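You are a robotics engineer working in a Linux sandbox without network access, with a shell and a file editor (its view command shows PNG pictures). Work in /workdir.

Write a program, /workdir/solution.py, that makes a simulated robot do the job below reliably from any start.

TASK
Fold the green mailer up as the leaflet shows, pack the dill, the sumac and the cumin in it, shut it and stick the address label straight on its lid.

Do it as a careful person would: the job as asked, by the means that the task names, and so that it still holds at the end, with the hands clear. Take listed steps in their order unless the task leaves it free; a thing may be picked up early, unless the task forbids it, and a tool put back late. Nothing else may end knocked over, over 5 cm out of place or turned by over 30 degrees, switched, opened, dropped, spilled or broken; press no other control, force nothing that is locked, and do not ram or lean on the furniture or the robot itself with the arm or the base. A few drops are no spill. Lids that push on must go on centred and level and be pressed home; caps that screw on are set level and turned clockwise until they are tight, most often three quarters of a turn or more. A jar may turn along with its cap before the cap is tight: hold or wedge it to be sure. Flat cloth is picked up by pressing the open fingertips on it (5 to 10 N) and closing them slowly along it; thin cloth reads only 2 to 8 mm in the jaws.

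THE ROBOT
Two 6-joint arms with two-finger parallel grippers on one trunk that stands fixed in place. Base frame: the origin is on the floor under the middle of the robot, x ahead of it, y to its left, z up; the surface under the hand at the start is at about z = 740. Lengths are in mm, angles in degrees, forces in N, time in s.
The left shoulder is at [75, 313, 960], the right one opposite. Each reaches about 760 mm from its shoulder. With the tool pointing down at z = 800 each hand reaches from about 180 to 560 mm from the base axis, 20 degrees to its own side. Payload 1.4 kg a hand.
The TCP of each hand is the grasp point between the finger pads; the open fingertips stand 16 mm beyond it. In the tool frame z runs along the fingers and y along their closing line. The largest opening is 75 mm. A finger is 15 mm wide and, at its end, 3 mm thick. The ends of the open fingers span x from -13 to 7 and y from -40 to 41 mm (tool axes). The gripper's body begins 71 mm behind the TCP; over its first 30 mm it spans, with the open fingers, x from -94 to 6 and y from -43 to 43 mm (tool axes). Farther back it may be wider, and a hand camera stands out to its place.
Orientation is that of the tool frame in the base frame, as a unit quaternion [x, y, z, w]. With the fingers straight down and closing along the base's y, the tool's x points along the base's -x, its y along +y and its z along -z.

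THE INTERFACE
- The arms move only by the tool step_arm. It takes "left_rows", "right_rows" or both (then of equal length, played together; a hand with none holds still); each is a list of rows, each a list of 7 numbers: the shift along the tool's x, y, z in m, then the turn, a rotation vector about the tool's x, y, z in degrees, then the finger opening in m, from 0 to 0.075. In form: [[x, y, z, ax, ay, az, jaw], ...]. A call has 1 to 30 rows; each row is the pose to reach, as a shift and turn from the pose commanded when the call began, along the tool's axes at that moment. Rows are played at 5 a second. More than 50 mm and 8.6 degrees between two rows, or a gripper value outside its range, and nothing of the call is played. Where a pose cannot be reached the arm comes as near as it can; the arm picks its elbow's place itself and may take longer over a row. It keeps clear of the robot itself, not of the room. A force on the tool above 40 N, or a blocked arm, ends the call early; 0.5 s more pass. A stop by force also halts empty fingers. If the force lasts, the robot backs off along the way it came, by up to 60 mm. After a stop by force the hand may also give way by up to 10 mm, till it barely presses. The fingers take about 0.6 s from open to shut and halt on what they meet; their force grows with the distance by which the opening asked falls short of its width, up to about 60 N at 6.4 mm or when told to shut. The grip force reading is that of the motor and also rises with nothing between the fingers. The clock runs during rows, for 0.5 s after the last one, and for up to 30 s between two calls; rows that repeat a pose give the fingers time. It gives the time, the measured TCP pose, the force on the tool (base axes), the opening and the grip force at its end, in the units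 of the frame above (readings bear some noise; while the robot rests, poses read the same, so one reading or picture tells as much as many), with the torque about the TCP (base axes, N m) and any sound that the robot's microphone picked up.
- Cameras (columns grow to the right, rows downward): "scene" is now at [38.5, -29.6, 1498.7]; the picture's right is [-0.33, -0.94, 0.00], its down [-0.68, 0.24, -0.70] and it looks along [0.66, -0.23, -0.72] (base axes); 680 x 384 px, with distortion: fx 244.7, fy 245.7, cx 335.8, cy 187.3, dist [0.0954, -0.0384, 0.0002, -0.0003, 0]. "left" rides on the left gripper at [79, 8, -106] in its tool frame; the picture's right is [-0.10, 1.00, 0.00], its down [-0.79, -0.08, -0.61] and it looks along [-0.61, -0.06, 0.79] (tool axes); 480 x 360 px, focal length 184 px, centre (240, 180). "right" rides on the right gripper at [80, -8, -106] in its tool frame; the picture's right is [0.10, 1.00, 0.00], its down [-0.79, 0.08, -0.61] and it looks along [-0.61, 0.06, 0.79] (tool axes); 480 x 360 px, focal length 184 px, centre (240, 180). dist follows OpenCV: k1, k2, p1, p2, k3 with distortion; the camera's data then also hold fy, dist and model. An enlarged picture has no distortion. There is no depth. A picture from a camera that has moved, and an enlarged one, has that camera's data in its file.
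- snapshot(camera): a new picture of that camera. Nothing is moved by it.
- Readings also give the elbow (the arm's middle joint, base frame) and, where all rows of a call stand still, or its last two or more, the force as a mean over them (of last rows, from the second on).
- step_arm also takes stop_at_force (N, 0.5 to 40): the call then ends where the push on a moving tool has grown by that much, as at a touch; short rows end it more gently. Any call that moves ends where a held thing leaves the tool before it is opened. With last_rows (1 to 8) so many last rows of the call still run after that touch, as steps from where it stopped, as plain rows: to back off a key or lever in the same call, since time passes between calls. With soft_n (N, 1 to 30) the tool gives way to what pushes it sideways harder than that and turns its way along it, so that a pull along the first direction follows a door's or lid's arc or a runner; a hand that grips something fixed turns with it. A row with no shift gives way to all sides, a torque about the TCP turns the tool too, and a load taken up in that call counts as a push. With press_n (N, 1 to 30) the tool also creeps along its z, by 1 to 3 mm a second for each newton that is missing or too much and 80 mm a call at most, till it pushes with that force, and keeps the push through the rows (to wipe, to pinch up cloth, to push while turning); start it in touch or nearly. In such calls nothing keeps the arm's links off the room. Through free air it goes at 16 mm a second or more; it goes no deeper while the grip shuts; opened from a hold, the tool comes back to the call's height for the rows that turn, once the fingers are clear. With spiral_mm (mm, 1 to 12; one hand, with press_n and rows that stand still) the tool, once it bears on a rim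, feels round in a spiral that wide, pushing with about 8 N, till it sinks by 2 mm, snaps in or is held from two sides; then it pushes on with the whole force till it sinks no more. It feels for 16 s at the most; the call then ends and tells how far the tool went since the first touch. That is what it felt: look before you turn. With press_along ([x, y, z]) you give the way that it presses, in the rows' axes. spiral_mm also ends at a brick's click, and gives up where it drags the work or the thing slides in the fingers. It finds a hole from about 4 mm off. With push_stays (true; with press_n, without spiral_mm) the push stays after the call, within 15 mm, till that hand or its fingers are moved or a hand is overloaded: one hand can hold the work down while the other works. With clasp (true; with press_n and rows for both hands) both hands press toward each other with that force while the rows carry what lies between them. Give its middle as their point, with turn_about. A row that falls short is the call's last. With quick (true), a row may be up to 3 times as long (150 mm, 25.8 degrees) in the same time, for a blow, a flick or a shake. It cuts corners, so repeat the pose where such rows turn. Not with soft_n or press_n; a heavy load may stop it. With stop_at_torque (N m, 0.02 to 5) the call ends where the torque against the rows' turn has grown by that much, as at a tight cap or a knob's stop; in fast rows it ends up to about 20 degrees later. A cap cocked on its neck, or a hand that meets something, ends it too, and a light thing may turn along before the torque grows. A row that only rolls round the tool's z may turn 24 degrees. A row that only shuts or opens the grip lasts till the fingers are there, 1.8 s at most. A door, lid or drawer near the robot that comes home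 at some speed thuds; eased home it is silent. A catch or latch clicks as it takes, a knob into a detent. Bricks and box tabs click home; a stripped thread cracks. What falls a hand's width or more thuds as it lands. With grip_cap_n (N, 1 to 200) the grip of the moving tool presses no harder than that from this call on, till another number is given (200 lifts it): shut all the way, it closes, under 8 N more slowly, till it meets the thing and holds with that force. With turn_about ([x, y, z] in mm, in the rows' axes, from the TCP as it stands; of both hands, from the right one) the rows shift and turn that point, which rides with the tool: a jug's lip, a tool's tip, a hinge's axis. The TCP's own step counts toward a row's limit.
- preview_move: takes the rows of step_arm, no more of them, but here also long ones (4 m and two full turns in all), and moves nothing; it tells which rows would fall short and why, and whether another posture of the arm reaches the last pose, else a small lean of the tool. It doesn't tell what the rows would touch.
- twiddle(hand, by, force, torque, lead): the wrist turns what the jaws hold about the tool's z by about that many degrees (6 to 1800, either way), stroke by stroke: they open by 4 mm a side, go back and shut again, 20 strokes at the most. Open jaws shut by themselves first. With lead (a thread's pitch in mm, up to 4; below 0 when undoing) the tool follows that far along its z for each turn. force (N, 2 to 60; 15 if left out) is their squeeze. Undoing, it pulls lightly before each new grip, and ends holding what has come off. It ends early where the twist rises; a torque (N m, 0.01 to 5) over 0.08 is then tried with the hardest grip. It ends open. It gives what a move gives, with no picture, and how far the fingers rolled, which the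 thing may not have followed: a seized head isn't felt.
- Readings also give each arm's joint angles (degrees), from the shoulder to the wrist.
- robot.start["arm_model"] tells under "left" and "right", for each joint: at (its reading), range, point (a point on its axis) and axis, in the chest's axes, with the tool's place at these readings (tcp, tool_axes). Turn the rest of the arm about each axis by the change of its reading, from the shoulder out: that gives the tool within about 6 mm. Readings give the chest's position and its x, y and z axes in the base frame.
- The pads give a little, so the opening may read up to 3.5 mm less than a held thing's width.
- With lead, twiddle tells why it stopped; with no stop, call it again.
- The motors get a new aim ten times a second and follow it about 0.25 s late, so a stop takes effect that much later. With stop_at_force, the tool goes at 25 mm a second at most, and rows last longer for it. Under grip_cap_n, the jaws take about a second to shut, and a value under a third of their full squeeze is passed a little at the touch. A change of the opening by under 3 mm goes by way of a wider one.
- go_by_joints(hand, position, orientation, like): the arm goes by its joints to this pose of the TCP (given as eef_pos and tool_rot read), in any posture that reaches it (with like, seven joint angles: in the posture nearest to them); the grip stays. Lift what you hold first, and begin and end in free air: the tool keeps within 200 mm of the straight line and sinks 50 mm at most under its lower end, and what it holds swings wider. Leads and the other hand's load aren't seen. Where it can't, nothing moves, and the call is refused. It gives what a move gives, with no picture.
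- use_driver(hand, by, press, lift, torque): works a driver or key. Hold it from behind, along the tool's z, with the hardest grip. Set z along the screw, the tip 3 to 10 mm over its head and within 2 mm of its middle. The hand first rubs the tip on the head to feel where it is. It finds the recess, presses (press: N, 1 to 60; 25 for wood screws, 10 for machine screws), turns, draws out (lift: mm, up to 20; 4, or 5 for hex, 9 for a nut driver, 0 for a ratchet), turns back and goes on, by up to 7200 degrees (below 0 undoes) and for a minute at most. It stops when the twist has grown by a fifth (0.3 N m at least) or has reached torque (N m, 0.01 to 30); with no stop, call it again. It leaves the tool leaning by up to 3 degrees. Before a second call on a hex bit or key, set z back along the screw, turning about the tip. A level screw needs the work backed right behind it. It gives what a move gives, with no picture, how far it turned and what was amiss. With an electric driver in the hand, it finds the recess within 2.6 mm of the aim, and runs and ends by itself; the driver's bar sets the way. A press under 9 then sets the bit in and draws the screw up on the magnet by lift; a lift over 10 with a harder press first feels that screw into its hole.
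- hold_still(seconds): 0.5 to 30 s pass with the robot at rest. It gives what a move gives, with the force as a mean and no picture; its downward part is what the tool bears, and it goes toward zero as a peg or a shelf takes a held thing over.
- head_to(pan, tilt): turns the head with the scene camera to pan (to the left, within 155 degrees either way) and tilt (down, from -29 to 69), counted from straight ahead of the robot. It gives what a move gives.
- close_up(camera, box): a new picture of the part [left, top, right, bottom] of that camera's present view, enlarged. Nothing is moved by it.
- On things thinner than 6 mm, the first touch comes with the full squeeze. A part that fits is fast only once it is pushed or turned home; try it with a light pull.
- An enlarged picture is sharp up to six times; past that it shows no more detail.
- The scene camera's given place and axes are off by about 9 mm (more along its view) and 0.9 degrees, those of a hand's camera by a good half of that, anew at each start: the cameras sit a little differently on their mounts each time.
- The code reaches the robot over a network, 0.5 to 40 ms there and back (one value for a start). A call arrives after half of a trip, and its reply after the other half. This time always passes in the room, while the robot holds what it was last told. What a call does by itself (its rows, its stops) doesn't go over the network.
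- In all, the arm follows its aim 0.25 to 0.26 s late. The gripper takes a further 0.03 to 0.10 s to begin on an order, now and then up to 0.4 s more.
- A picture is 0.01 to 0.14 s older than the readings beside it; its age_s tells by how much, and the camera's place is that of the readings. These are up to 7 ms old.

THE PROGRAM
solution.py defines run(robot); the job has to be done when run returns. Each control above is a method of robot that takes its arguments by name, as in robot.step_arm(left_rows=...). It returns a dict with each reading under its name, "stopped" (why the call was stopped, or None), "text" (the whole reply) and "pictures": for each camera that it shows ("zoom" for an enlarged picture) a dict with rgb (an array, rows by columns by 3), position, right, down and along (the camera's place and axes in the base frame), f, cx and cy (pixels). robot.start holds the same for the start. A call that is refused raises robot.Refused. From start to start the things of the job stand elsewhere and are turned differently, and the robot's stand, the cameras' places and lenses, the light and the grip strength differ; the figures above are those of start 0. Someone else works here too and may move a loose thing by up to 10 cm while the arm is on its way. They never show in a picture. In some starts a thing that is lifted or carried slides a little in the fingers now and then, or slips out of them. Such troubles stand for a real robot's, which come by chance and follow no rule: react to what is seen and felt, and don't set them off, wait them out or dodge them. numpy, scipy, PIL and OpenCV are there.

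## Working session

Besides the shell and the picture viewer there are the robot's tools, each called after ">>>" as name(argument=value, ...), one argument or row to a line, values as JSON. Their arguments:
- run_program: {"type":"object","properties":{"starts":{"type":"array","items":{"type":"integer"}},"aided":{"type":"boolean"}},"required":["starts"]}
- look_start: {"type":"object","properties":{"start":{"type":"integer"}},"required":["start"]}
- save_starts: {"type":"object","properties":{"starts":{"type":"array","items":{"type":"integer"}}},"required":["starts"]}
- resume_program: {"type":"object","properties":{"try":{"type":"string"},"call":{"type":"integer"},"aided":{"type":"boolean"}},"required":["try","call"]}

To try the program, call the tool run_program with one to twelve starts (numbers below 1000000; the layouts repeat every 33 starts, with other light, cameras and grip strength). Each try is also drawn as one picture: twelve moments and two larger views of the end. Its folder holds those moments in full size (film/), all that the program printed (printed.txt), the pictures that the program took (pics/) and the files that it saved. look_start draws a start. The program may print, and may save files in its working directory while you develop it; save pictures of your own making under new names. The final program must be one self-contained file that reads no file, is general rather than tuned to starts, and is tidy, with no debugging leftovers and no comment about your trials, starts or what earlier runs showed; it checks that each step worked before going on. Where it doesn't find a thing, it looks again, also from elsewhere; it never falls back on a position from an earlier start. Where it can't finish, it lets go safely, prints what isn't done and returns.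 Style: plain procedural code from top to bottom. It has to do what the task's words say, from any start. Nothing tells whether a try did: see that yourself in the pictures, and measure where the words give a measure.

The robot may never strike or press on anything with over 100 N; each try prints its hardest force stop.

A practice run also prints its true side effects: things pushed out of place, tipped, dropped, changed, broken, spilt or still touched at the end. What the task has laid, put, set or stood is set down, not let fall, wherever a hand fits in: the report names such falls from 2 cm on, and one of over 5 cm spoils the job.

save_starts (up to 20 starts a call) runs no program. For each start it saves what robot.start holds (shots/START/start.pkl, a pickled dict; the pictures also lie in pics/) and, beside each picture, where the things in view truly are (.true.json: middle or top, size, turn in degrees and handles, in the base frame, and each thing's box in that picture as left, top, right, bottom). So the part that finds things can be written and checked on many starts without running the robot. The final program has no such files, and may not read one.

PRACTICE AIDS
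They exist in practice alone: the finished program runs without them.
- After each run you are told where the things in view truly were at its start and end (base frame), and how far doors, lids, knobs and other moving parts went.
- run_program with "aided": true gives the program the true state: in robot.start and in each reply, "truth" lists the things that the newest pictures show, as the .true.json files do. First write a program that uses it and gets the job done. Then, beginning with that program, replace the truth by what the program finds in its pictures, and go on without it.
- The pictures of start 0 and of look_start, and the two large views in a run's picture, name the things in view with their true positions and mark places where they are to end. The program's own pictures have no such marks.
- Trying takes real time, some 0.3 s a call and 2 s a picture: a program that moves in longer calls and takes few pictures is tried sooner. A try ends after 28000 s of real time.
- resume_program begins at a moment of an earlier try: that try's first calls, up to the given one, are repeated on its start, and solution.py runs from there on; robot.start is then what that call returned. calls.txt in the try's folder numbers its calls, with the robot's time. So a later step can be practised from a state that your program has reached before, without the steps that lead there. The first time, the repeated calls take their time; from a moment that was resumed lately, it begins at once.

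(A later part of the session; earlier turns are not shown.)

```bash
cd /workdir; cat src/p1_arm.py
```

```text
"""Folds the green mailer, packs the three tins, shuts it and labels it.

Lengths are in mm, angles in degrees, forces in N. The box frame has its origin under the middle of
the mailer's base, X along the front wall to the robot's right, Y toward the lid and Z up.
"""
import re

import cv2
import numpy as np
from scipy.optimize import least_squares
from scipy.spatial.transform import Rotation

LEFT, RIGHT = HANDS = ("left", "right")
SIDE = {LEFT: -1, RIGHT: 1}
TABLE = 740.0
UP = np.array([0.0, 0.0, 1.0])
JOINTS = [0, 1, 3, 4, 5, 6]
TIP = 16.0
PLATFORM = np.array([160.0, 880.0])  # front and top of what the arms stand on
GIVE = np.array([0.16, 0.16, 0.16, 4.7, 4.7, 4.7])  # degrees a joint yields for each N m
STICK = np.array([0.1, 0.25, 0.14, 1.3, 0.6, 0.5])  # degrees a moving joint trails by friction
USUAL = np.r_[np.zeros(18), 0.4, 0, 0]  # an arm's calibration before it is measured
S = {}  # what is known of the robot and the things


class Trouble(Exception):
    """A step of the job did not work."""


# ---------------------------------------------------------------- geometry

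def other(hand):
    return LEFT if hand == RIGHT else RIGHT


def sin(a):
    return np.sin(np.radians(a))


def cos(a):
    return np.cos(np.radians(a))


def unit(v):
    return np.asarray(v, float) / np.linalg.norm(v)


def wrap(a):
    return (a + 180) % 360 - 180


def cross(a, b):
    return np.array([a[1] * b[2] - a[2] * b[1], a[2] * b[0] - a[0] * b[2], a[0] * b[1] - a[1] * b[0]])


def turn(x, y, z):
    """The rotation matrix of a rotation vector."""
    return cv2.Rodrigues(np.radians([x, y, z]))[0]


def turn_of(R):
    return np.degrees(Rotation.from_matrix(R).as_rotvec())


def frame(place):
    """Origin and axes of a thing that lies on the table at (x, y, yaw)."""
    return np.array([place[0], place[1], TABLE]), turn(0, 0, place[2])


def to_world(P, place=None):
    o, R = frame(S["box"] if place is None else place)
    return o + np.asarray(P, float) @ R.T


def to_box(P, place=None):
    o, R = frame(S["box"] if place is None else place)
    return (np.asarray(P, float) - o) @ R


# ---------------------------------------------------------------- the arms

def ask(tool, **arguments):
    """Calls the robot, and counts the clicks that it hears."""
    reply = getattr(S["robot"], tool)(**arguments)
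    S["clicks"] += reply.get("text", "").count("click")
    return reply


def arm_model(start, hand):
    m = start["arm_model"][hand]
    C, o = np.array(start["chest axes"], float).T, np.array(start["chest position"], float)
    axes = Rotation.from_matrix(C @ np.array(m["tool_axes"]).T).as_matrix()
    return dict(at=np.array(m["at"])[JOINTS], range=np.array(m["range"])[JOINTS],
                point=np.array(m["point"])[JOINTS] @ C.T + o,
                axis=np.array([unit(a) for a in np.array(m["axis"])[JOINTS]]) @ C.T,
                tcp=C @ np.array(m["tcp"]) + o, axes=axes)


def chain(hand, q):
    """TCP, tool axes, joint points and joint axes as the motors tell them."""
    m = S["model"][hand]
    R, t, points, axes = np.eye(3), np.zeros(3), [], []
    for p, a, angle in zip(m["point"], m["axis"], q - m["at"]):
        points.append(R @ p + t)
        axes.append(R @ a)
        Q = turn(*(a * angle))
        t, R = t + R @ (p - Q @ p), R @ Q
    return R @ m["tcp"] + t, R @ m["axes"], np.array(points), np.array(axes)


def true_chain(hand, q, cal=None):
    """The same, corrected for joint offsets, sag and the place of the arm's foot."""
    cal = S["cal"][hand] if cal is None else cal
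    p, R, points, axes = chain(hand, q)
    masses = np.array([(points[2] + points[3]) / 2, (points[3] + points[4]) / 2, points[5], p + R @ [-38, 0, -95]])
    weights = np.array([0.98, 0.47, 0.4, 0.7]) * 9.81e-3
    q = q + cal[:6]
    for k, usual in enumerate((4.8, 0.3, 0.0)):
        lever = weights[k:] @ (masses[k:] - points[k + 2])
        q[k + 2] += cal[18 + k] * (lever[0] * axes[k + 2][1] - lever[1] * axes[k + 2][0] - usual)
    p, R, points, axes = chain(hand, q)
    G, foot = turn(*cal[9:12]), points[0]
    return foot + G @ (p - foot) + cal[6:9], G @ R, (points - foot) @ G.T + foot + cal[6:9], axes @ G.T


def solve(hand, tip, R, q):
    """Joint angles that bring the point between the fingertips to tip, and what is left of the error."""
    low, high = S["model"][hand]["range"].T + [[2], [-2]]
    low[2] = 15
    for _ in range(50):
        p, Q, points, axes = true_chain(hand, q)
        p = p + TIP * Q[:, 2]
        error = np.r_[tip - p, 150 * np.radians(turn_of(R @ Q.T))]
        if np.linalg.norm(error) < 0.1:
            break
        J = np.vstack([np.cross(axes, p - points).T, 150 * axes.T])
        d = np.degrees(np.linalg.solve(J.T @ J + 25 * np.eye(6), J.T @ error))
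        q = np.clip(q + d * min(1, 15 / (np.abs(d).max() + 1e-9)), low, high)
    return q, np.linalg.norm(error)


def reach(hand, aim):
    """Joint angles for an aim, or None if the arm can't get there clear of the robot's own platform."""
    d = aim[0] - S["model"][hand]["point"][0]
    for roll in (0, -80, 80):
        q, miss = solve(hand, aim[0], aim[1], np.array([np.degrees(np.arctan2(d[1], d[0])), 40, 90, 45, 90, roll]))
        p, R, points, axes = true_chain(hand, q)
        motor = points[4] + 80 * axes[4] * np.sign((points[5] - points[4]) @ axes[4])
        parts = np.vstack([points[3:], motor, p + R @ [88, 0, -118]])
        if miss < 1 and (np.linalg.norm(np.maximum(parts[:, ::2] - PLATFORM, 0), axis=1) > [62, 62, 62, 42, 36]).all():
            return q
    return None


def joints(hand):
    return np.array(S["reply"][hand + "_joint angles"], float)[JOINTS]


def reading(hand):
    reply = S["reply"]
    return np.array(reply[hand + "_eef_pos"], float), Rotation.from_quat(reply[hand + "_tool_rot"]).as_matrix()


def where(hand):
    """The point between the fingertips and the tool axes, as they truly are."""
    q = joints(hand)
    p, R = true_chain(hand, q)[:2]
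    return p + TIP * R[:, 2] + reading(hand)[0] - chain(hand, q)[0], R


def opening(hand):
    return S["reply"][hand + "_opening"]


def force(hand):
    return np.array(S["reply"][hand + "_wrist_force"], float)


def take_over(hand, jaw):
    """Goes on from the measured pose, as the robot does after a stop."""
    S["sent"][hand] = reading(hand)
    S["aim"][hand] = (*where(hand), jaw, np.zeros(3))
    S["q"][hand] = joints(hand)
    S["lead"][hand] = np.zeros(6)
    S["bias"][hand] = np.zeros(3)


def grip_axes(camera, lean_x=0, lean_y=0):
    """Tool axes in the box frame: the camera's side lies at that azimuth, the hand's top leans toward X and Y."""
    x = np.array([cos(camera), sin(camera), 0])
    return turn(-lean_y, lean_x, 0) @ np.column_stack([x, cross(-UP, x), -UP])


def pose(P, Q, jaw, push=(0, 0, 0), place=None):
    """An aim for a hand, given in the box frame: fingertips at P, axes Q, and the force it is to exert."""
    o, R = frame(S["box"] if place is None else place)
    return o + R @ np.asarray(P, float), R @ Q, jaw, R @ np.asarray(push, float)


def changed(hand, shift=(0, 0, 0), jaw=None, push=None):
    """The hand's present aim, shifted along the box axes or with another opening or push."""
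    tip, R, old_jaw, old_push = S["aim"][hand]
    B = frame(S["box"])[1]
    return (tip + B @ np.asarray(shift, float), R, old_jaw if jaw is None else jaw,
            old_push if push is None else B @ np.asarray(push, float))


def raised(aim, height):
    return (aim[0] + height * UP, *aim[1:])


def between(a, b, t):
    R = a[1] @ turn(*(turn_of(a[1].T @ b[1]) * t))
    return a[0] + (b[0] - a[0]) * t, R, a[2] + (b[2] - a[2]) * t, a[3] + (b[3] - a[3]) * t


def rows_needed(a, b, step):
    angle = np.linalg.norm(turn_of(a[1].T @ b[1]))
    return int(np.ceil(max(0.5, np.linalg.norm(b[0] - a[0]) / step, angle / 6, np.linalg.norm(b[3] - a[3]) / 5)))


def command(hand, aim, slack=12):
    """The pose to send so that the soft, sticky arm comes to this aim."""
    tip, R, _, push = aim
    q, miss = solve(hand, tip + S["bias"][hand], R, S["q"][hand])
    note_miss(hand, tip, q, miss)
    if miss > slack:
        raise Trouble(f"a pose is out of the {hand} arm's reach")
    _, _, points, axes = true_chain(hand, q)
    S["lead"][hand] = np.clip(S["lead"][hand] + np.clip(2 * (q - S["q"][hand]), -1.2, 1.2), -STICK, STICK)
    S["q"][hand] = q
    return chain(hand, q + S["lead"][hand] + GIVE * (np.cross(axes, tip - points) @ push) / 1000)[:2]


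def send(plan, hands, options):
    """Sends the first rows of a plan in one call. Gives the rows that are left."""
    first, sent = plan[0], S["sent"]
    n = 1 + int(max(max(np.linalg.norm(first[hand][0] - sent[hand][0]) / 49,
                        np.linalg.norm(turn_of(sent[hand][1].T @ first[hand][1])) / 8.5) for hand in hands))
    plan = [{hand: between((*sent[hand], first[hand][2], 0), first[hand], (i + 1) / n) for hand in hands}
            for i in range(n)] + plan[1:]
    call = {}
    for hand in hands:
        p0, R0 = sent[hand]
        call[hand + "_rows"] = [[*(R0.T @ (p - p0) / 1000), *turn_of(R0.T @ R), float(np.clip(jaw, 0, 75)) / 1000]
                                for p, R, jaw, _ in (row[hand] for row in plan[:30])]
    reply = S["reply"] = ask("step_arm", **call, **options)
    sent.update({hand: plan[:30][-1][hand][:2] for hand in hands})
    note_reply(reply)
    if not reply["stopped"] and "out of reach" not in reply["text"]:
        return plan[30:]
    slipped = re.search(r"row (\d+).*held thing left", reply["stopped"] or "")
    for hand in hands:
        sent[hand] = reading(hand)
    if slipped and not S["carrying"]:
        return plan[int(slipped[1]):] or plan[-1:]
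    for hand in hands:
        take_over(hand, plan[:30][-1][hand][2])
    raise Trouble(f"a move was stopped ({reply['stopped']})")


def move(step=35, slack=12, **options):
    """Takes the hands through lists of aims (left=, right=) together. No aim may be out of reach by more than slack."""
    paths = {hand: options.pop(hand) for hand in HANDS if hand in options}
    now, plan = {hand: S["aim"][hand] for hand in paths}, []
    last = {hand: (*S["sent"][hand], now[hand][2], 0) for hand in paths}
    for k in range(max(len(path) for path in paths.values())):
        goal = {hand: path[min(k, len(path) - 1)] for hand, path in paths.items()}
        n = max(rows_needed(now[hand], goal[hand], step) for hand in paths)
        for i in range(n):
            aims = {hand: between(now[hand], goal[hand], (i + 1) / n) for hand in paths}
            row = {hand: (*command(hand, aim, slack), aim[2], 0) for hand, aim in aims.items()}
            parts = 1 + int(max(max(np.linalg.norm(row[hand][0] - last[hand][0]) / 49,
                                    np.linalg.norm(turn_of(last[hand][1].T @ row[hand][1])) / 8.5) for hand in paths))
            plan += [{hand: between(last[hand], row[hand], (j + 1) / parts) for hand in paths} for j in range(parts)]
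            last = row
        now = goal
    for hand in paths:
        jaw = S["aim"][hand][2]
        for row in plan[:-1]:
            jaw = row[hand][2] if abs(row[hand][2] - jaw) > 3.1 else jaw
            row[hand] = (*row[hand][:2], jaw, 0)
    while plan:
        plan = send(plan, list(paths), options)
    S["aim"].update(now)


def trim(hand, within=1.2):
    """Corrects what a hand in free air is still off its aim."""
    for _ in range(3):
        error = S["aim"][hand][0] - where(hand)[0]
        if np.abs(error).max() < within:
            break
        S["bias"][hand] = np.clip(S["bias"][hand] + 0.8 * error, -12, 12)
        move(**{hand: [S["aim"][hand]]})


def travel(**paths):
    """A move through free air."""
    for hand in paths:
        S["bias"][hand] = np.zeros(3)
    move(step=45, slack=40, **paths)


def swing(hand, aim):
    """A wide move through free air, along a straight line in the joints' angles that doesn't dip."""
    start, goal, path = S["q"][hand], reach(hand, aim), []
    if goal is None:
        raise Trouble(f"a pose is out of the {hand} arm's reach")
    for t in np.linspace(0, 1, 9)[1:-1]:
        p, R = true_chain(hand, start + (goal - start) * t)[:2]
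        tip, straight = p + TIP * R[:, 2], between(S["aim"][hand], aim, t)
        path.append((np.r_[tip[:2], max(tip[2], straight[0][2])], R, *straight[2:]))
    travel(**{hand: path + [aim]})


def wait(seconds):
    S["reply"] = ask("hold_still", seconds=seconds)
```

```bash
cd /workdir; cat src/p4_ready.py; cat src/aids.py | head -200
```

```text
# ---------------------------------------------------------------- getting ready

SQUARE = turn(0, 0, -90)
SURVEY = [(0, 10, 0, 60, 30, 120), (-45, 20, -10, 40, -10, 90), (-90, 0, -15, 0, 0, 70), (-130, 15, -10, -50, 0, 80),
          (-90, 45, 0, 30, 10, 90), (-90, 55, -10, -40, 60, 90), (-45, 0, -30, 0, 40, 80), (0, 0, -35, 40, 20, 80),
          (0, 35, 0, 120, 40, 80), (20, 20, -20, 100, 120, 70), (50, 15, 0, 60, 80, 80), (0, 0, 15, 40, -40, 70)]


def own_axes(hand, camera, lean_out=0, lean_y=0):
    """Tool axes in the box frame, given as for the right hand and mirrored for the left."""
    return grip_axes(camera if hand == RIGHT else 180 - camera, SIDE[hand] * lean_out, lean_y)


def parked(hand, jaw=75):
    return np.array([230, -SIDE[hand] * 460, 965.0]), SQUARE @ own_axes(hand, -40), jaw, np.zeros(3)


def aside(hand):
    """Another place to wait, which frees the head's view of what the parked hand hides."""
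    return (np.array([290, -SIDE[hand] * 130, 1000.0]), *parked(hand)[1:])


def is_parked(hand):
    return np.linalg.norm(S["aim"][hand][0] - parked(hand)[0]) < 10


def settle(hand):
    """Sends the arm by its joints to its aim, so that the commanded pose is known exactly."""
    p, R = command(hand, S["aim"][hand])
    S["reply"] = ask("go_by_joints", hand=hand, position=p.tolist(), orientation=Rotation.from_matrix(R).as_quat().tolist())
    S["sent"][hand] = p, R


def wake_up(robot):
    start = robot.start
    S.clear()
    S.update(robot=robot, reply=start, clicks=0, carrying=False, box=np.array([400, 0, -90.0]), fold=dict.fromkeys(NAMES, 0),
             rolled=set(), locked=set(), packed=set(), label="feeder", model={}, cal={}, mount={}, sent={}, aim={}, q={}, lead={}, bias={})
    for hand in HANDS:
        S["model"][hand] = arm_model(start, hand)
        S["cal"][hand] = USUAL
        (p, R), cam = reading(hand), start["pictures"][hand]
        S["mount"][hand] = R.T @ (cam["position"] - p), R.T @ axes_of(cam)
        take_over(hand, 75)


def find_flat_blank():
    """Finds the flat blank, turning the head if need be. Gives an enlarged picture of it."""
    S["head"] = np.zeros(6)
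    for pan, tilt in ((0, 62), (0, 54), (20, 58), (-20, 58)):
        S["reply"] = ask("head_to", pan=pan, tilt=tilt)
        wait(0.5)
        cam = scene_view()
        place, share = search_blank(cam)
        if share > 0.4:
            S["box"] = fit_blank(cam, place, (8, 4, 3))[0]
            zoom = scene_zoom(to_world([0, 60, 0]), 200)
            S["box"] = fit_blank(zoom, S["box"], (20, 10, 5, 3))[0]
            return zoom
    raise Trouble("the flat mailer was not found")


def survey():
    """Finds the blank, sets the head's camera right by the blank's known size, and finds the other things."""
    travel(left=[parked(LEFT)], right=[parked(RIGHT)])
    for hand in HANDS:
        settle(hand)
    zoom = find_flat_blank()
    S["head"] = fit_camera(zoom, S["box"], (6, 4, 3))[0]
    S["edge"] = find_table_edge(shifted(S["wide"], S["head"]), S["box"])[0]
    note_frame()
    note_colours(shifted(zoom, S["head"]))
    find_board()
    S["feeder"] = find_label()
    travel(left=[parked(LEFT)], right=[parked(RIGHT)])


def calibration_shot(hand, shots):
    cam, raw = hand_view(hand)
    x, agree = fit_camera(cam, S["box"], (40, 25, 12, 6, 3, 3) if len(shots) < 4 else (18, 10, 5, 3))
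    if agree > 60:
        shots.append((raw, joints(hand), shifted(cam, x)))
        fit_arm(hand, shots)


def calibrate_arms():
    """Each hand looks at the blank from many sides, which shows where its readings are off."""
    middle = np.array([np.clip(S["box"][0], 385, 430), np.clip(S["box"][1], -60, 60), -90])
    for hand in HANDS:
        S["cal"][hand], shots = USUAL, []
        for camera, lean_out, lean_y, x, y, z in SURVEY:
            aim = pose([SIDE[hand] * x, y, z], own_axes(hand, camera, lean_out, lean_y), 75, place=middle)
            if solve(hand, aim[0], aim[1], S["q"][hand])[1] < 1:
                move(step=45, **{hand: [aim, aim]})
                calibration_shot(hand, shots)
        approach(**{hand: [parked(hand)]})
        if len(shots) < 6:
            raise Trouble(f"the {hand} hand's camera did not see the mailer")
        misfit = fit_arm(hand, shots, fingertips(hand, shots))
        log(hand, len(misfit), misfit.mean(), misfit.max(), S["cal"][hand][12:15])
        if np.median(misfit) > 4.5:
            raise Trouble(f"the {hand} hand's pictures disagree")


# ---------------------------------------------------------------- practice aids (not in the final program)
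import pickle, base64, zlib, builtins, time as _time
np.set_printoptions(precision=1, suppress=True, linewidth=220)
DEV = dict(calls=0, truth={}, t0=_time.process_time())


def log(*a):
    with open('log.txt', 'a') as f:
        builtins.print(*[round(float(x), 1) if isinstance(x, (float, np.floating)) else x for x in a], file=f)


class Counted:
    def __init__(self, robot):
        self.r = robot; self.start = robot.start; self.Refused = robot.Refused
        self.keep(robot.start)

    def keep(self, reply):
        t = reply.get('truth')
        if t:
            t = t['things'] if isinstance(t, dict) else t
            DEV['fresh'] = {x['name'] for x in t}
            DEV['truth'].update({x['name']: x for x in t})

    def __getattr__(self, name):
        def call(**k):
            try:
                reply = getattr(self.r, name)(**k)
            except self.Refused as e:
                log('REFUSED', name, str(e)[:200]); raise
            DEV['calls'] += 1
            self.keep(reply)
            for line in reply.get('text', '').split('\n'):
                if name in ('step_arm', 'hold_still') and line and not line.startswith(('clock', 'left_', 'right_', 'chest', 'head', 'left joints', 'right joints', 'stops so far', 'truth')):
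                    log('  #%d TEXT' % DEV['calls'], line[:200])
            return reply
        return call


def note_miss(hand, tip, q, miss):
    if miss > 12 or miss > 1.5 and DEV.get('lastmiss') != DEV['calls']:
        DEV['lastmiss'] = DEV['calls']
        log('UNREACH', hand, to_box(tip), q, miss)


def note_reply(reply):
    if reply['stopped']:
        log('  #%d STOPPED' % DEV['calls'], reply['stopped'])


def short(name):
    n = name.replace('green mailer ', '')
    return {'lid': 'lid', 'tuck flap': 'tuck', 'left lid wing': 'lwg', 'right lid wing': 'rwg'}.get(n) or ''.join(w[0] for w in n.split())


def true_angles():
    return {short(k): v['now'] for k, v in DEV['truth'].items() if 'now' in v}


def true_box():
    m = DEV['truth'].get('green mailer')
    return m and np.array([*m['centre'][:2], m['yaw']])


def fmt(v, d=0):
    return '[' + ' '.join('%g' % (round(float(x), d) + 0) for x in v) + ']'


def angs(tag=''):
    m = DEV['truth'].get('green mailer')
    if not m or 'dev_frame' not in S:
        return
    off = true_place() - S['box']; last = DEV.setdefault('last', {}); out = []
    for k, v in true_angles().items():
        if abs(v - last.get(k, 0)) > 1.4:
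            last[k] = v; out.append('%s=%.0f' % (k, v))
    off = np.r_[turn(0, 0, -S['box'][2])[:2, :2] @ off[:2], off[2]]
    if np.abs(true_place() - last.get('box', 0)).max() > 2.5:
        last['box'] = true_place(); out.append('box' + fmt(true_place()))
    if np.abs(off).max() > 1.6: out.append('off' + fmt(off))
    if m['tilt'] > 1 or m['centre'][2] > 742.5: out.append('z%g tilt%g' % (m['centre'][2] - 741, m['tilt']))
    if out: log('    ', tag, *out)


def rq(tag, *hands):
    B = frame(S['box'])[1]; out = []
    for h in hands:
        tip, R = where(h); aim = S['aim'][h]; rot = B.T @ turn_of(R @ aim[1].T)
        out += [h[0].upper() + fmt(to_box(tip)), 'e' + fmt(B.T @ (tip - aim[0])), 'F' + fmt(B.T @ force(h))]
        if np.abs(rot).max() > 2: out.append('r' + fmt(rot))
        if opening(h) > 0.5: out.append('op%.1f g%.0f' % (opening(h), S['reply'][h + '_grip_force']))
    log('#%d t%.0f' % (DEV['calls'], S['reply']['clock']), tag, *out)
    angs()


def see(*names):
    """Small zooms that make the truth of these panels fresh."""
    if 'dev_frame' not in S:
        return
    mid = {'front': (0, -72), 'back': (0, 72), 'lid': (0, 143), 'tuck': (0, 210), 'front ear': (108, -72), 'back ear': (108, 72), 'wing': (100, 145), 'outer': (120, 0), 'top': (149, 0), 'inner': (178, 0)}
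    for n in names:
        x, y = mid[n.replace('left ', '').replace('right ', '')]
        scene_zoom(to_world(on(S['fold'], n, [-x if 'left' in n else x, y, 0])), 65)
    angs()


def peek(P=(0, 20, 40), radius=110):
    scene_zoom(to_world(P), radius); angs()


def lpeek(place=None):
    scene_zoom(to_world([19, 0, 70]) if place is None else to_world([0, 0, 90], place), 70); log_label()


def mark(name):
    state = {k: v for k, v in S.items() if k != 'robot'}
    if 'wide' in state: state['wide'] = dict(state['wide'], rgb=np.zeros_like(state['wide']['rgb']))
    state['reply'] = {k: v for k, v in state['reply'].items() if k not in ('pictures', 'truth', 'text')}
    pickle.dump((DEV['calls'], base64.b64encode(zlib.compress(pickle.dumps((state, DEV['truth'])))).decode()), open('mark_%s.pkl' % name, 'wb'))
    log('=== MARK', name, DEV['calls'], 't%.0f' % S['reply']['clock'])


def dev_run(robot, names, resume=None):
    global wake_up
    if resume:
        DEV['calls'] = resume[0]
        state, DEV['truth'] = pickle.loads(zlib.decompress(base64.b64decode(resume[1])))
        DEV['fresh'] = set()
        wake_up = lambda robot: S.update(state, robot=robot)
    table = {s[0].__name__: s for s in STEPS}
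    STEPS[:] = [table.get(n) or (globals()[n], 1, (), n) for n in names]
    try:
        _run(Counted(robot))
    except Exception:
        import traceback; log(traceback.format_exc()[-900:])


def note_trouble(step, trouble):
    log('TROUBLE #%d' % DEV['calls'], step.__name__, trouble)
    if not isinstance(trouble, Trouble):
        import traceback; log(traceback.format_exc()[-600:])
    if 'wide' in S: peek((0, 20, 40), 170)


def note_look(score, against, place, fold, free):
    import sys
    out = []
    if 'dev_frame' in S:
        e = place - true_place(); T = {LONG[k]: v for k, v in true_angles().items()}
        if (np.abs(e) > [3.5, 3, 2]).any(): out.append('PLACE' + fmt(e))
        out += ['%s:%.0f/%.0f' % (n, fold[n], T[n]) for n in free if n in T and abs(fold[n] - T[n]) > (4.5 if n in ('back', 'lid', 'front', 'tuck') else 11)]
    else:
        last = DEV.setdefault('seen', {})
        for n in free:
            if abs(fold[n] - last.get(n, 0)) > 2.5: last[n] = fold[n]; out.append('%s=%.0f' % (n, fold[n]))
        if np.abs(place - last.get('box', 0)).max() > 2.5: last['box'] = place; out.append('box' + fmt(place))
    if out or score < 60 or against > .3 * score: log('    look#%d %d/%d' % (DEV['calls'], score, against), *out)
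    pickle.dump(dict(call=DEV['calls'], box=S['box'], fold=dict(S['fold']), free=free, place=place, seen=fold), open('l_%04d.pkl' % DEV['calls'], 'wb'))


def note_tin(name, P, share):
    t = DEV['truth'].get(name) if 'dev_frame' in S else None
    log('    ', name, fmt(P), '%.2f' % share, 'e' + fmt(P - mine(np.array(t['centre']) - [0, 0, 11])) if t else '')


def note_label(place, agree):
    t = DEV['truth'].get('address label') if 'dev_frame' in S else None
    log('     label', fmt(place), '%.2f' % agree, 'e' + fmt(place[:2] - mine(np.array(t['centre']))[:2]) if t else '')


def note_frame():
    t = true_box()
    if t is not None:
        S['dev_frame'] = (t, S['box'].copy())
    log('frame', S['box'], 'true', t, 'head', S['head'], 'edge', S['edge'][0], S['edge'][1] * 57)


def mine(P):
    t, m = S['dev_frame']
    return to_world(to_box(P, t), m)


def true_place():
    t = true_box()
    return np.r_[mine([t[0], t[1], TABLE])[:2], t[2] - S['dev_frame'][0][2] + S['dev_frame'][1][2]]


LONG = {'fw': 'front', 'bw': 'back', 'lid': 'lid', 'tuck': 'tuck'}
for _h in HANDS:
    for _a, _b in (('fe', 'front ear'), ('be', 'back ear'), ('ow', 'outer'), ('wt', 'top'), ('iw', 'inner'), ('wg', 'wing')):
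        LONG[_h[0] + _a] = _h + ' ' + _b


def log_label():
    t = DEV['truth'].get('address label')
    if t and 'dev_frame' in S: log('     label', fmt(to_box(mine(np.array(t['centre'])))), 'yaw', t['yaw'] - true_box()[2], 'tilt', t['tilt'], 'z', fmt(np.array(t['foot_top_z']) - 740), {k: v for k, v in t.items() if k not in ('name', 'centre', 'size', 'yaw', 'tilt', 'foot_top_z', 'box')} or '')
```

```bash
cd /workdir; cat src/p5_fold.py
```

```text
# ---------------------------------------------------------------- folding

LID = 55.5  # the height of the shut mailer
STOP = 136  # the creases of the walls go no farther


def fingertip(P, Q, push=(0, 0, 0), place=None):
    """An aim that puts the lowest corner of the shut fingertips at the height of P."""
    corners = np.array([(x, y, 0) for x in (-7, 5) for y in (-3, 3)]) @ Q.T
    return pose(np.asarray(P, float) - corners[:, 2].min() * UP, Q, 0, push, place)


def drag(goal):
    """Slides the mailer over the table with both hands' fingertips pressed on its side flaps."""
    held, none, down = S["box"], np.zeros(3), -10 * UP
    behind = np.clip(max(edge_at(held[1]) - held[0], edge_at(goal[1]) - goal[0]) + 38, 0, 30)

    def aim(hand, place, gap=0, push=none):
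        P = to_world([SIDE[hand] * 122, behind, 0], place)
        Q = own_axes(hand, 0, 12, -np.clip((P[0] - 390) / 8, 0, 22))
        return fingertip([0, 0, CARD + gap], Q, SQUARE.T @ push, [P[0], P[1], -90])

    approach(**{hand: [aim(hand, held, gap) for gap in (107, 12)] for hand in HANDS})
    move(step=6, **{hand: [aim(hand, held), aim(hand, held, 0, down)] for hand in HANDS})
    for _ in range(4):
        error, path = goal - S["box"], {}
        if (np.abs(error) < [3, 10, 2]).all():
            break
        for hand in HANDS:
            way = aim(hand, held + error)[0] - aim(hand, held)[0]
            pull = 2.5 * way / max(np.linalg.norm(way), 12)
            path[hand] = [aim(hand, held + error * t, 0, down + pull) for t in (0, 0.33, 0.67, 1, 1)]
        move(step=10, **path)
        held, S["box"] = held + error, goal
        locate()
        log("dragged", S["box"] - goal)
    feet = {hand: np.r_[where(hand)[0][:2], S["aim"][hand][0][2]] for hand in HANDS}
    move(step=25, **{hand: [(feet[hand] + z * UP, S["aim"][hand][1], 0, push) for z, push in ((0, down), (4, none), (60, none))]
                     for hand in HANDS})
    locate()
    rq("off", *HANDS)
    if (np.abs(goal - S["box"]) > [12, 25, 6]).any():
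        raise Trouble("the mailer did not slide to its place")


def edge_at(y):
    return S["edge"][0] + S["edge"][1] * y


def lane(x, left, right):
    """The y for the mailer's middle at x that leaves it so much room to the board and, if it can, to the feeder."""
    board = to_world(rectangle(260, 120, 30)[0], S["board"])
    feeder = to_world(rectangle(120, 122, 30)[0] + [0, 47, 0], S["feeder"])
    most = (board[:, 1] - np.interp(np.abs(board[:, 0] - x - 10), [60, 75, 230, 240], [left, 140, 140, 0])).min()
    least = (feeder[:, 1] + np.interp(np.abs(feeder[:, 0] - x - 15), [85, right / 2, 260], [right, 150, 140])).max()
    return min(max(most, min(most + 30, least - 40)), max(least, 15), 130)


def berth(x, left, right):
    """A square place for the mailer, at x or as much farther as the table's edge asks."""
    x = max(x, edge_at(S["box"][1]) + 52)
    return np.array([x, lane(x, left, right), -90])


def square_blank():
    """Lays the blank square to the robot, with its front wall over the table's edge."""
    x = max(min(edge_at(0) + 68, 345), edge_at(0) + 30)
    y = lane(x, 215, 222)
    goal = np.array([x + edge_at(y) - edge_at(0), y, -90 - np.degrees(S["edge"][1])])
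    log("edge", S["edge"], "goal", goal)
    drag(goal)


def lever_aim(angle, loaded, x=-52):
    """The left hand's slanted finger under the tuck flap, with the back wall at that angle."""
    fold = {"back": angle, "lid": loaded * np.interp(angle, [0, 25, 100], [0, 11, 6])}
    P = on(fold, "tuck", [x, 200, -5 - 18 * max(0, cos(angle + 14))])
    for lean in range(0, 31, 3):
        aim = pose(P, grip_axes(-90, -55, -lean), 0, 1.5 * loaded * panel(fold, "tuck")[1][:, 2])
        q = reach(LEFT, aim)
        if q is not None and q[2] > 42 and q[3] < 83:
            break
    return aim


def lever_lid(start, peak, seconds=4):
    """Bends the back wall to peak by the tuck flap, lets it spring back and draws the finger out."""
    move(step=18, left=[lever_aim(angle, 1) for angle in np.linspace(start, peak, 9)])
    wait(seconds)
    rq("peak", *HANDS); peek()
    low = 0.66 * (peak - 18) - 10
    move(step=25, left=[lever_aim(angle, 0) for angle in np.linspace(peak, low, 6)] + [lever_aim(low, 0, -150)])


def flap_pin(z, push=0):
    """Both right fingertips over the right side flap, well behind the table's edge."""
    y = np.clip(edge_at(S["box"][1]) - S["box"][0] + 52, 16, 28)
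    return pose([176, y, CARD + z], grip_axes(-90, 0, np.interp(S["box"][0], [270, 290], [3, 0])), 20, -push * UP)


def pin_base(hand, spot, Q, push):
    """Comes down on a spot of the base, lays the mailer flat if it is tipped back, and holds it so."""
    tilt = S["fold"]["base"]
    path = [fingertip(on({"base": angle}, "base", spot) + gap * UP, Q) for angle, gap in ((tilt, 55), (tilt, 18), (tilt / 2, 0), (0, 0))]
    move(**{hand: path[:2]})
    move(step=5, **{hand: path[2:] + [fingertip(spot, Q, -push * UP)]})
    S["fold"]["base"] = 0


def tip_up():
    """Lays the blank at the table's edge, tips it over that edge and gets a finger under the tuck flap."""
    square_blank()
    edge = edge_at(S["box"][1]) - S["box"][0]
    spot, press = np.array([25, max(edge - 22, -91), CARD]), grip_axes(0, 5, 18 if S["box"][0] < 330 else 0)
    beside = lever_aim(16, 0, -150)
    approach(right=[fingertip(spot + z * UP, press) for z in (60, 10)], left=[raised(beside, 70), beside])
    trim(RIGHT)
    move(step=2.5, right=[fingertip(spot, press), fingertip(spot + [0, 1, -0.38 * (edge - spot[1])], press)])
    rq("tipped", RIGHT)
    move(step=25, left=[lever_aim(16, 0)])
    move(step=5, right=[fingertip(spot + 14 * UP, press)])


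def raise_lid():
    """Lifts the back wall by the tuck flap, while the right hand holds the base down."""
    back, flat = S["fold"]["back"], S["fold"]["back"] < 24
    if flat:
        tip_up()
    spot = np.array([80, max(edge_at(S["box"][1]) - S["box"][0] + 40, -22), CARD])
    pin = grip_axes(0, np.interp(spot[1], [-22, 15], [41, 34]), -np.interp(S["box"][0], [275, 340], [3, 12]) - 0.35 * (spot[1] + 22))
    if not flat:
        travel(right=[fingertip(spot + 110 * UP, pin)])
    pin_base(RIGHT, spot, pin, 21)
    locate({"back": 10} if flat else {})
    if not flat:
        beside = lever_aim(back - 10, 0, -150)
        travel(left=[raised(beside, 60), beside])
        move(step=25, left=[lever_aim(back - 10, 0)])
    rq("pinned", *HANDS)
    lever_lid(max(20, back - 5), 96 if back < 35 else 104)
    move(step=20, right=[fingertip(spot + d, pin) for d in ([0, 0, 0], [20, -10, 60], [110, -20, 110])])
    locate({"back": 51, "base": 0})
    rq("raised", *HANDS)
    need("back", 44)


def move_back():
    drag(berth(min(372, edge_at(0) + 140), 215, 222))


def need_card(hand):
    if not 1.2 < opening(hand) < 11:
        raise Trouble(f"the {hand} hand missed the card")


def wall_grip(x, tilt, angle, jaw, lean, push=(0, 0, 0), out=0):
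    """A hand on the front wall, which stands at angle to the table while the base is tipped back by tilt."""
    crease = np.array([x, 46.5 - 93 * cos(tilt), CARD / 2 + 93 * sin(tilt)])
    Q = turn(90 - angle, 0, 0) @ grip_axes(0 if lean > 0 else 180, lean)
    return pose(crease + 24 * np.array([0, -cos(angle), sin(angle)]) - out * Q[:, 2], Q, jaw, push)


def raise_front():
    """Presses the lid down, which lifts the front wall off the table, takes that wall and folds it up."""
    if S["fold"]["front"] > 35:
        return
    tilt, press = S["fold"]["back"], own_axes(LEFT, -20, 20, -15)
    lid = [fingertip(on({"back": angle}, "lid", [-25, 128, CARD + gap]), press)
           for angle, gap in ((tilt, 60), (tilt, 14), *((a, 1) for a in np.linspace(tilt, 0, 5)))]
    approach(left=lid[:2], right=[pose([120, -70, 190], grip_axes(0, 10, -20), 70)])
    move(step=10, left=lid[2:] + [fingertip([-25, 128, CARD], press, -5 * UP)])
    rq("pressed", LEFT); peek()
    start = max(tilt, 56)
    grip = wall_grip(40, tilt, tilt, 70, 5)[0], wall_grip(40, tilt, start, 70, 5)[1], 70, np.zeros(3)
    travel(right=[(grip[0] - 55 * grip[1][:, 2], *grip[1:])])
    move(step=15, right=[grip])
    move(right=[changed(RIGHT, jaw=jaw) for jaw in (50, 30, 15, 0, 0)])
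    rq("gripped", *HANDS); peek()
    need_card(RIGHT)
    move(step=25, left=[fingertip([-25, 128, CARD], press), fingertip([-60, 120, 60], press), fingertip([-190, 60, 110], press)])
    move(step=10, right=[wall_grip(40, tilt * (1 - t), start + (80 - start) * t, 0, 5, -5 * t * UP) for t in np.linspace(0.1, 1, 6)])
    rq("down", RIGHT)
    S["fold"].update(base=0, front=80)
    slide(RIGHT, berth(372, 215, 222), 5)
    move(right=[wall_grip(40, 0, angle, 0, 5, -9 * UP) for angle in (85, 95, 105, 110)])
    wait(3)
    rq("over", RIGHT); peek()
    move(right=[wall_grip(40, 0, angle, 0, 5, -4 * UP) for angle in (100, 85, 75)])
    move(right=[wall_grip(40, 0, 75, jaw, 5) for jaw in (30, 60)] + [wall_grip(40, 0, 75, 60, 5, out=45)])
    locate({"front": 60, "base": 0})
    rq("let", RIGHT)
    need("front", 35)


def touching(P, normal, Q, push=0):
    """An aim that brings the shut fingertips against a panel at its point P and pushes along the normal."""
    corners = np.array([(x, y, 0) for x in (-7, 5) for y in (-3, 3)]) @ Q.T
    return pose(P - (corners @ normal).max() * normal, Q, 0, push * normal)


def crease_front():
    """The left hand pins the base while the right lays the front wall far over it."""
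    spot, pin, Q = np.array([-35, 16, CARD]), own_axes(LEFT, -90, 30, -8), own_axes(RIGHT, 0, 30, -8)

    def aim(angle, push, gap=0):
        fold = {"front": angle}
        return touching(on(fold, "front", [30, -87, -gap]), panel(fold, "front")[1][:, 2], Q, push)

    travel(left=[fingertip(spot + 100 * UP, pin)], right=[raised(aim(70, 0, 22), 90)])
    pin_base(LEFT, spot, pin, 19)
    locate()
    start, peak = S["fold"]["front"] - 3, STOP + 6
    travel(right=[raised(aim(start, 0, 22), 60), aim(start, 0, 22)])
    rq("pinned", *HANDS)
    move(step=10, right=[aim(a, np.interp(a, [start, 110], [0, 5.5])) for a in np.linspace(start, peak, 10)])
    wait(4)
    rq("creased", *HANDS); peek()
    move(step=15, right=[aim(a, 0) for a in np.linspace(peak, 80, 5)] + [aim(80, 0, 10)])
    move(step=25, left=[fingertip(spot + d, pin) for d in ([0, 0, 0], [0, 0, 65], [-150, -20, 110])],
         right=[changed(RIGHT, d) for d in ([0, 0, 0], [20, 0, 70], [120, 20, 90])])
    locate({"front": 78, "base": 0})
    rq("let", *HANDS)
    need("front", 70)


def crease_back():
    """The right hand holds the right flap down while the left lays the lid far over the base."""
    start = S["fold"]["back"] - 10
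    beside = lever_aim(start, 0, -150)
    approach(right=[flap_pin(107), flap_pin(14)], left=[raised(beside, 30), beside])
    move(step=6, right=[flap_pin(0), flap_pin(0, 21)])
    move(step=25, left=[lever_aim(start, 0)])
    rq("held", *HANDS)
    lever_lid(start + 5, STOP + 5, 8)
    move(step=35, right=[flap_pin(0), flap_pin(60), pose([185, -50, 110], grip_axes(-90), 20)],
         left=[pose([-190, y, z], own_axes(LEFT, camera, lean, -12), 0) for y, z, camera, lean in ((95, 145, -90, 42), (35, 135, -80, 35), (-50, 110, -60, 20))])
    locate({"back": 79})
    rq("let", *HANDS)
    need("back", 71)


def front_grip(hand, angle, jaw, x=60, z=26, push=0):
    """A hand astride the front wall, which stands at angle."""
    return pose([SIDE[hand] * x, -46.5 - z * cos(angle), z], own_axes(hand, 0, 28, angle - 90), jaw, -push * UP)


def hold_front(hand, angle, x=60, z=26):
    """Takes the front wall and presses the mailer on the table with it."""
    approach(**{hand: [front_grip(hand, angle, 45, x + 25, 100), front_grip(hand, angle, 45, x + 12, 62)]})
    move(step=15, **{hand: [front_grip(hand, angle, 45, x, z)]})
    trim(hand)
    move(**{hand: [front_grip(hand, angle, jaw, x, z) for jaw in (25, 10, 0, 0)] + [front_grip(hand, angle, 0, x, z, 10)]})
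    need_card(hand)
    locate()
    rq("hold", hand)


def let_go(hand):
    move(**{hand: [changed(hand, push=(0, 0, 0))] + [changed(hand, jaw=jaw, push=(0, 0, 0)) for jaw in (20, 40, 40)]})
    move(step=25, **{hand: [changed(hand, [SIDE[hand] * x, 0, z]) for x, z in ((15, 50), (80, 80))]})


# How the pushing hand is held (camera, lean outward, lean to the lid) as an ear turns from -10 to 150 degrees.
EAR_TOOL = {"back": [(-90, 38, 8), (-90, 42, -5), (-85, 42, -24), (-40, 37, -27), (-5, 33, -24), (0, 28, -24)],
            "front": [(10, 22, -18), (10, 28, -15), (0, 32, -14), (0, 36, -8), (0, 38, 0), (0, 38, 0)]}


def ear_aim(hand, wall, angle, push=0, gap=0):
    name = f"{hand} {wall} ear"
    fold = {wall: S["fold"][wall], name: angle}
    tool = [np.interp(angle, np.linspace(-10, 150, 6), column) for column in np.transpose(EAR_TOOL[wall])]
    out, y = (118, 62) if wall == "back" else (np.interp(angle, [10, 50, 100, 140], [118, 126, 126, 120]), -60)
    P = on(fold, name, [SIDE[hand] * out, y, -gap])
    return touching(P, panel(fold, name)[1][:, 2], own_axes(hand, *tool), push)


def fold_ear(hand, wall):
    name = f"{hand} {wall} ear"
    start, peak = S["fold"][name], 158 if wall == "back" else 150
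    if start > 75:
        return
    behind = ear_aim(hand, wall, start, gap=20)
    out = to_world([SIDE[hand] * 12, 0, 0]) - to_world([0, 0, 0])
    travel(**{hand: [(behind[0] + out - back * behind[1][:, 2], *behind[1:]) for back in (90, 25)] + [behind]})
    trim(hand)
    rq("behind", hand)
    move(step=10, **{hand: [ear_aim(hand, wall, a, 1.5 if wall == "back" else 2.3) for a in np.linspace(start, 86, 6)]})
    rq("half", hand); peek()
    move(step=10, **{hand: [ear_aim(hand, wall, a, 1.5) for a in np.linspace(86, peak, 6)[1:]]})
    wait(3)
    rq("peak", *HANDS); peek()
    move(step=20, **{hand: [ear_aim(hand, wall, a) for a in np.linspace(peak, 70, 4)]})
    move(step=30, **{hand: [changed(hand, [SIDE[hand] * x, 0, z]) for x, z in ((30, 10), (70, 80))]})
    locate({name: 87})
    rq("let", hand)
    need(name, 75)


def carried(hand, place, lift=0, push=0):
    """The aim of the hand that holds the mailer, with the mailer at another place."""
    tip, R = S["aim"][hand][:2]
    return pose(to_box(tip) + lift * UP, frame(S["box"])[1].T @ R, 0, -push * UP, place)


def slide(hand, place, push, lift=0):
    """Takes the mailer to a place with the hand that holds it, if it isn't near it yet."""
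    if (np.abs(place - S["box"]) > [20, 10, 4]).any():
        ways = (S["box"], 0, 0), (S["box"], lift, 0), (place, lift, 0), (place, 0, 0), (place, 0, push)
        move(step=12, **{hand: [carried(hand, *way) for way in ways]})
        S["box"] = place
        locate()


def left_ears():
    hold_front(RIGHT, 80)
    slide(RIGHT, berth(375, 215, 222), 10)
    for wall in ("back", "front"):
        fold_ear(LEFT, wall)
    let_go(RIGHT)
    locate()


def right_ears():
    """Folds the right ears in. The left hand goes on holding the front wall."""
    hold_front(LEFT, 80)
    slide(LEFT, berth(380, 212, 280), 10, 25)
    for wall in ("back", "front"):
        fold_ear(RIGHT, wall)


def end_grip(hand, jaw, y, z, lean=33, push=0):
    """A hand astride the mailer's end."""
    return pose([SIDE[hand] * 89.5, y, z], own_axes(hand, -90, 0, -lean), jaw, -push * UP)


def hold_ears():
    """Takes both ears of the right end in one pinch and draws them down, which stands both walls upright."""
    hand = RIGHT
    move(left=[front_grip(LEFT, 89, 0, push=10)])
    travel(right=[end_grip(hand, 40, -25, 100), end_grip(hand, 40, 8, 55)])
    locate({"front": 88})
    move(step=15, right=[end_grip(hand, 40, 23, 28)])
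    trim(hand)
    move(right=[end_grip(hand, jaw, 23, 28) for jaw in (20, 8, 0, 0, 0)], grip_cap_n=5)
    rq("one", hand)
    move(step=4, right=[end_grip(hand, 0, 19, 16)])
    wait(2)
    rq("drawn", hand)
    for _ in range(3):
        move(step=6, right=[changed(hand, jaw=34, push=(0, 0, 0)), end_grip(hand, 34, 10, 18, 30), end_grip(hand, 34, 5, 13, 30)])
        trim(hand)
        rq("astride", hand)
        move(right=[end_grip(hand, jaw, 5, 13, 30) for jaw in (15, 5, 0, 0, 0)])
        rq("both", hand)
        move(step=3, right=[end_grip(hand, 0, 3, 6), end_grip(hand, 0, 3, 5)])
        rq("drawn", hand); see("back")
        if to_box(where(hand)[0])[2] < 12:
            break
    move(right=[end_grip(hand, jaw, 3, 6, push=4) for jaw in (0, 0)], grip_cap_n=200)
    need_card(hand)
    let_go(LEFT)
    locate({"back": 89})
    rq("held", hand); see("back", "front")
    need("back", 84)


def side_aim(hand, P, lean, jaw, push=(0, 0)):
    """The hand at a side wall with the tip of its upper finger at P, which is given as (outward, up)."""
    Q = own_axes(hand, -90, lean, -np.interp(lean, [0, 37, 50], [24, 22, 10]))
    across = Q[:, 1] * np.sign(Q[0, 1]) * SIDE[hand]
    return pose([SIDE[hand] * P[0], -12, P[1]] + across * jaw / 2, Q, jaw, [SIDE[hand] * push[0], 0, push[1]])


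def flap_aim(hand, angle, load):
    """The upper finger under the straight side flap, which stands at angle."""
    radius = np.interp(angle, [12, 40], [96, 76])
    P = np.array([93, 1.4]) + radius * np.array([cos(angle), sin(angle)]) + 4 * np.array([sin(angle), -cos(angle)])
    P[1] = max(P[1], 6)
    return side_aim(hand, P, 50, np.interp(angle, [20, 75], [0, 56]), load * np.array([-sin(angle), cos(angle)]))


def roll_aim(hand, roll, load):
    """The upper finger on the inner wall, rolled over by that angle, and the lower one beside the outer wall."""
    knots = [0, 30, 60, 90, 120, 150]
    out, lean, jaw = (np.interp(roll, knots, v) for v in ([189, 189, 189, 190, 195, 202], [50, 50, 46, 37, 21, 6], [56, 62, 67, 61, 52, 37]))
    fold = {"right outer": 90, "right top": min(roll, 90), "right inner": max(roll - 90, 0)}
    P = on(fold, "right inner", [out, 0, -np.interp(roll, [0, 40], [2, 0])])[::2]
    return side_aim(hand, P, lean, jaw, load * np.array([-max(cos(roll), 0), -sin(roll)]))


def side_angles(hand, outer, top, inner):
    return {f"{hand} outer": outer, f"{hand} top": top, f"{hand} inner": inner}


def raise_side(hand, place):
    """The other hand lifts the mailer and takes it to place, while this one gets under the side flap and raises it."""
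    holder, height = other(hand), 70
    tip, R = carried(holder, place)[:2]
    move(step=20, **{holder: [carried(holder, S["box"]), carried(holder, S["box"], 20), carried(holder, place, height + 3)]})
    S["box"] = place
    tilt = turn(*to_world([0, -3 * SIDE[holder], 0]) - to_world([0, 0, 0]))
    travel(**{hand: [raised(side_aim(hand, P, lean, 0), height) for P, lean in (((215, 60), 40), ((228, 15), 50), ((228, -14), 50))]})
    rq("lifted", *HANDS)
    move(step=15, **{hand: [raised(flap_aim(hand, 0, 0), height - 20)]})
    move(step=10, **{holder: [(tip + height * UP, tilt @ R, 0, np.zeros(3))], hand: [raised(flap_aim(hand, 12, 1.5), height)]})
    rq("under", *HANDS); peek((SIDE[hand] * 100, 0, 60), 130)
    steps = list(zip(np.linspace(20, 90, 8), height * np.array([1, 1, 0.8, 0.6, 0.4, 0.2, 0.05, 0])))
    move(step=12, **{hand: [raised(flap_aim(hand, a, 1.5), z) for a, z in steps],
                     holder: [(tip + z * UP, tilt @ R, 0, -4 * UP * (z == 0)) for a, z in steps]})
    need_card(holder)
    locate(side_angles(hand, 88, 5, 5))
    rq("up", *HANDS); see("back", "front")
    need(f"{hand} outer", 65)


def pinch_side(hand, jaw, clicks):
    """Pinches the side's walls together at their foot, where the tab can't wedge, and draws the tab down into its slot."""
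    move(step=4, **{hand: [side_aim(hand, (62, 11), 5, 36)]})
    trim(hand, 2)
    rq("low", hand); peek((SIDE[hand] * 80, 0, 40), 90)
    move(step=1.5, **{hand: [side_aim(hand, (84.5, 10), 0, jaw)] * 3})
    rq("pinched", hand); peek((SIDE[hand] * 80, 0, 40), 90)
    for z, push in ((6, 4), (5, 12)):
        if S["clicks"] == clicks and opening(hand) < 12:
            move(step=2, **{hand: [side_aim(hand, (84.5, z), 0, jaw, (0, -push))]})
            rq("press", hand); peek((SIDE[hand] * 80, 0, 40), 90)
    move(**{hand: [changed(hand, jaw=jaw, push=(0, 0, 0)) for jaw in (12, 20, 30)]})
    rq("open", hand); peek((SIDE[hand] * 80, 0, 40), 90)


def press_side(hand):
    """Presses on the inner edge of the side's top, which drives the tab home."""
    move(step=12, **{hand: [side_aim(hand, (72, z), 0, 30) for z in (14, 72)]})
    move(**{hand: [side_aim(hand, (86, 70), 0, 0)] * 3})
    trim(hand)
    move(step=3, **{hand: [side_aim(hand, (86, 58), 0, 0), side_aim(hand, (86, 57), 0, 0, (0, -16))]})
    wait(1)
    rq("top", hand); peek((SIDE[hand] * 80, 0, 40), 90)
    move(step=10, **{hand: [side_aim(hand, (86, 58), 0, 0), side_aim(hand, (86, 72), 0, 0)]})


def roll_side(hand, place):
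    """Raises a side flap, rolls it in over the ears and locks it. The hand ends astride that side."""
    start = 60 if hand in S["rolled"] else 0
    if start:
        slide(other(hand), place, 4)
    else:
        raise_side(hand, place)
    S["rolled"].add(hand)
    clicks = S["clicks"]
    for jaw in (9.3, 8.6, 10):
        if start:
            travel(**{hand: [side_aim(hand, P, lean, 67) for P, lean in (((110, 125), 25), ((135, 100), 46))]})
        move(step=6, **{hand: [roll_aim(hand, start, 1.5)] + [roll_aim(hand, r, np.interp(r, [100, 150], [3.2, 0])) for r in range(start, 151, 10)]})
        S["fold"].update(side_angles(hand, 89.5, 81, 98))
        rq("rolled", *HANDS); peek((SIDE[hand] * 80, 0, 40), 90)
        pinch_side(hand, jaw, clicks)
        if S["clicks"] == clicks:
            press_side(hand)
        if S["clicks"] > clicks:
            S["locked"].add(hand)
            S["fold"].update({f"{hand} {wall} ear": 89.4 for wall in ("front", "back")})
            return
        start = 60
    raise Trouble(f"the {hand} side did not click")


def left_side():
    if is_parked(LEFT):
        right_ears()
    hold_ears()
    roll_side(LEFT, S["box"])


def leave_end(hand):
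    """Opens the fingers and lifts them off the mailer's end."""
    move(**{hand: [changed(hand, jaw=jaw, push=(0, 0, 0)) for jaw in (10, 20, 30, 30)]})
    move(step=25, **{hand: [changed(hand, d) for d in ([0, -22, 55], [SIDE[hand] * 40, -35, 85])]})


def right_side():
    """The left hand takes over the mailer by its finished end, and the right hand rolls the other side in."""
    if RIGHT in S["locked"]:
        return
    locate()
    if where(LEFT)[0][2] > TABLE + LID:
        travel(left=[end_grip(LEFT, 30, -32, 85), end_grip(LEFT, 30, -26, 68)])
        trim(LEFT)
    move(step=8, left=[end_grip(LEFT, 30, -4, 14)])
    trim(LEFT)
    move(left=[end_grip(LEFT, jaw, -4, 14) for jaw in (20, 10, 0, 0)])
    if not is_parked(RIGHT):
        leave_end(RIGHT)
    locate()
    rq("changed", *HANDS); see("back", "front")
    roll_side(RIGHT, berth(395, 140, 305))
    leave_end(RIGHT)
    travel(right=[parked(RIGHT)])
    slide(LEFT, berth(400, 140, 150), 0)
    leave_end(LEFT)
    travel(left=[parked(LEFT)])
    locate()
    see("back", "front", "left inner", "right inner"); log(true_angles())
```

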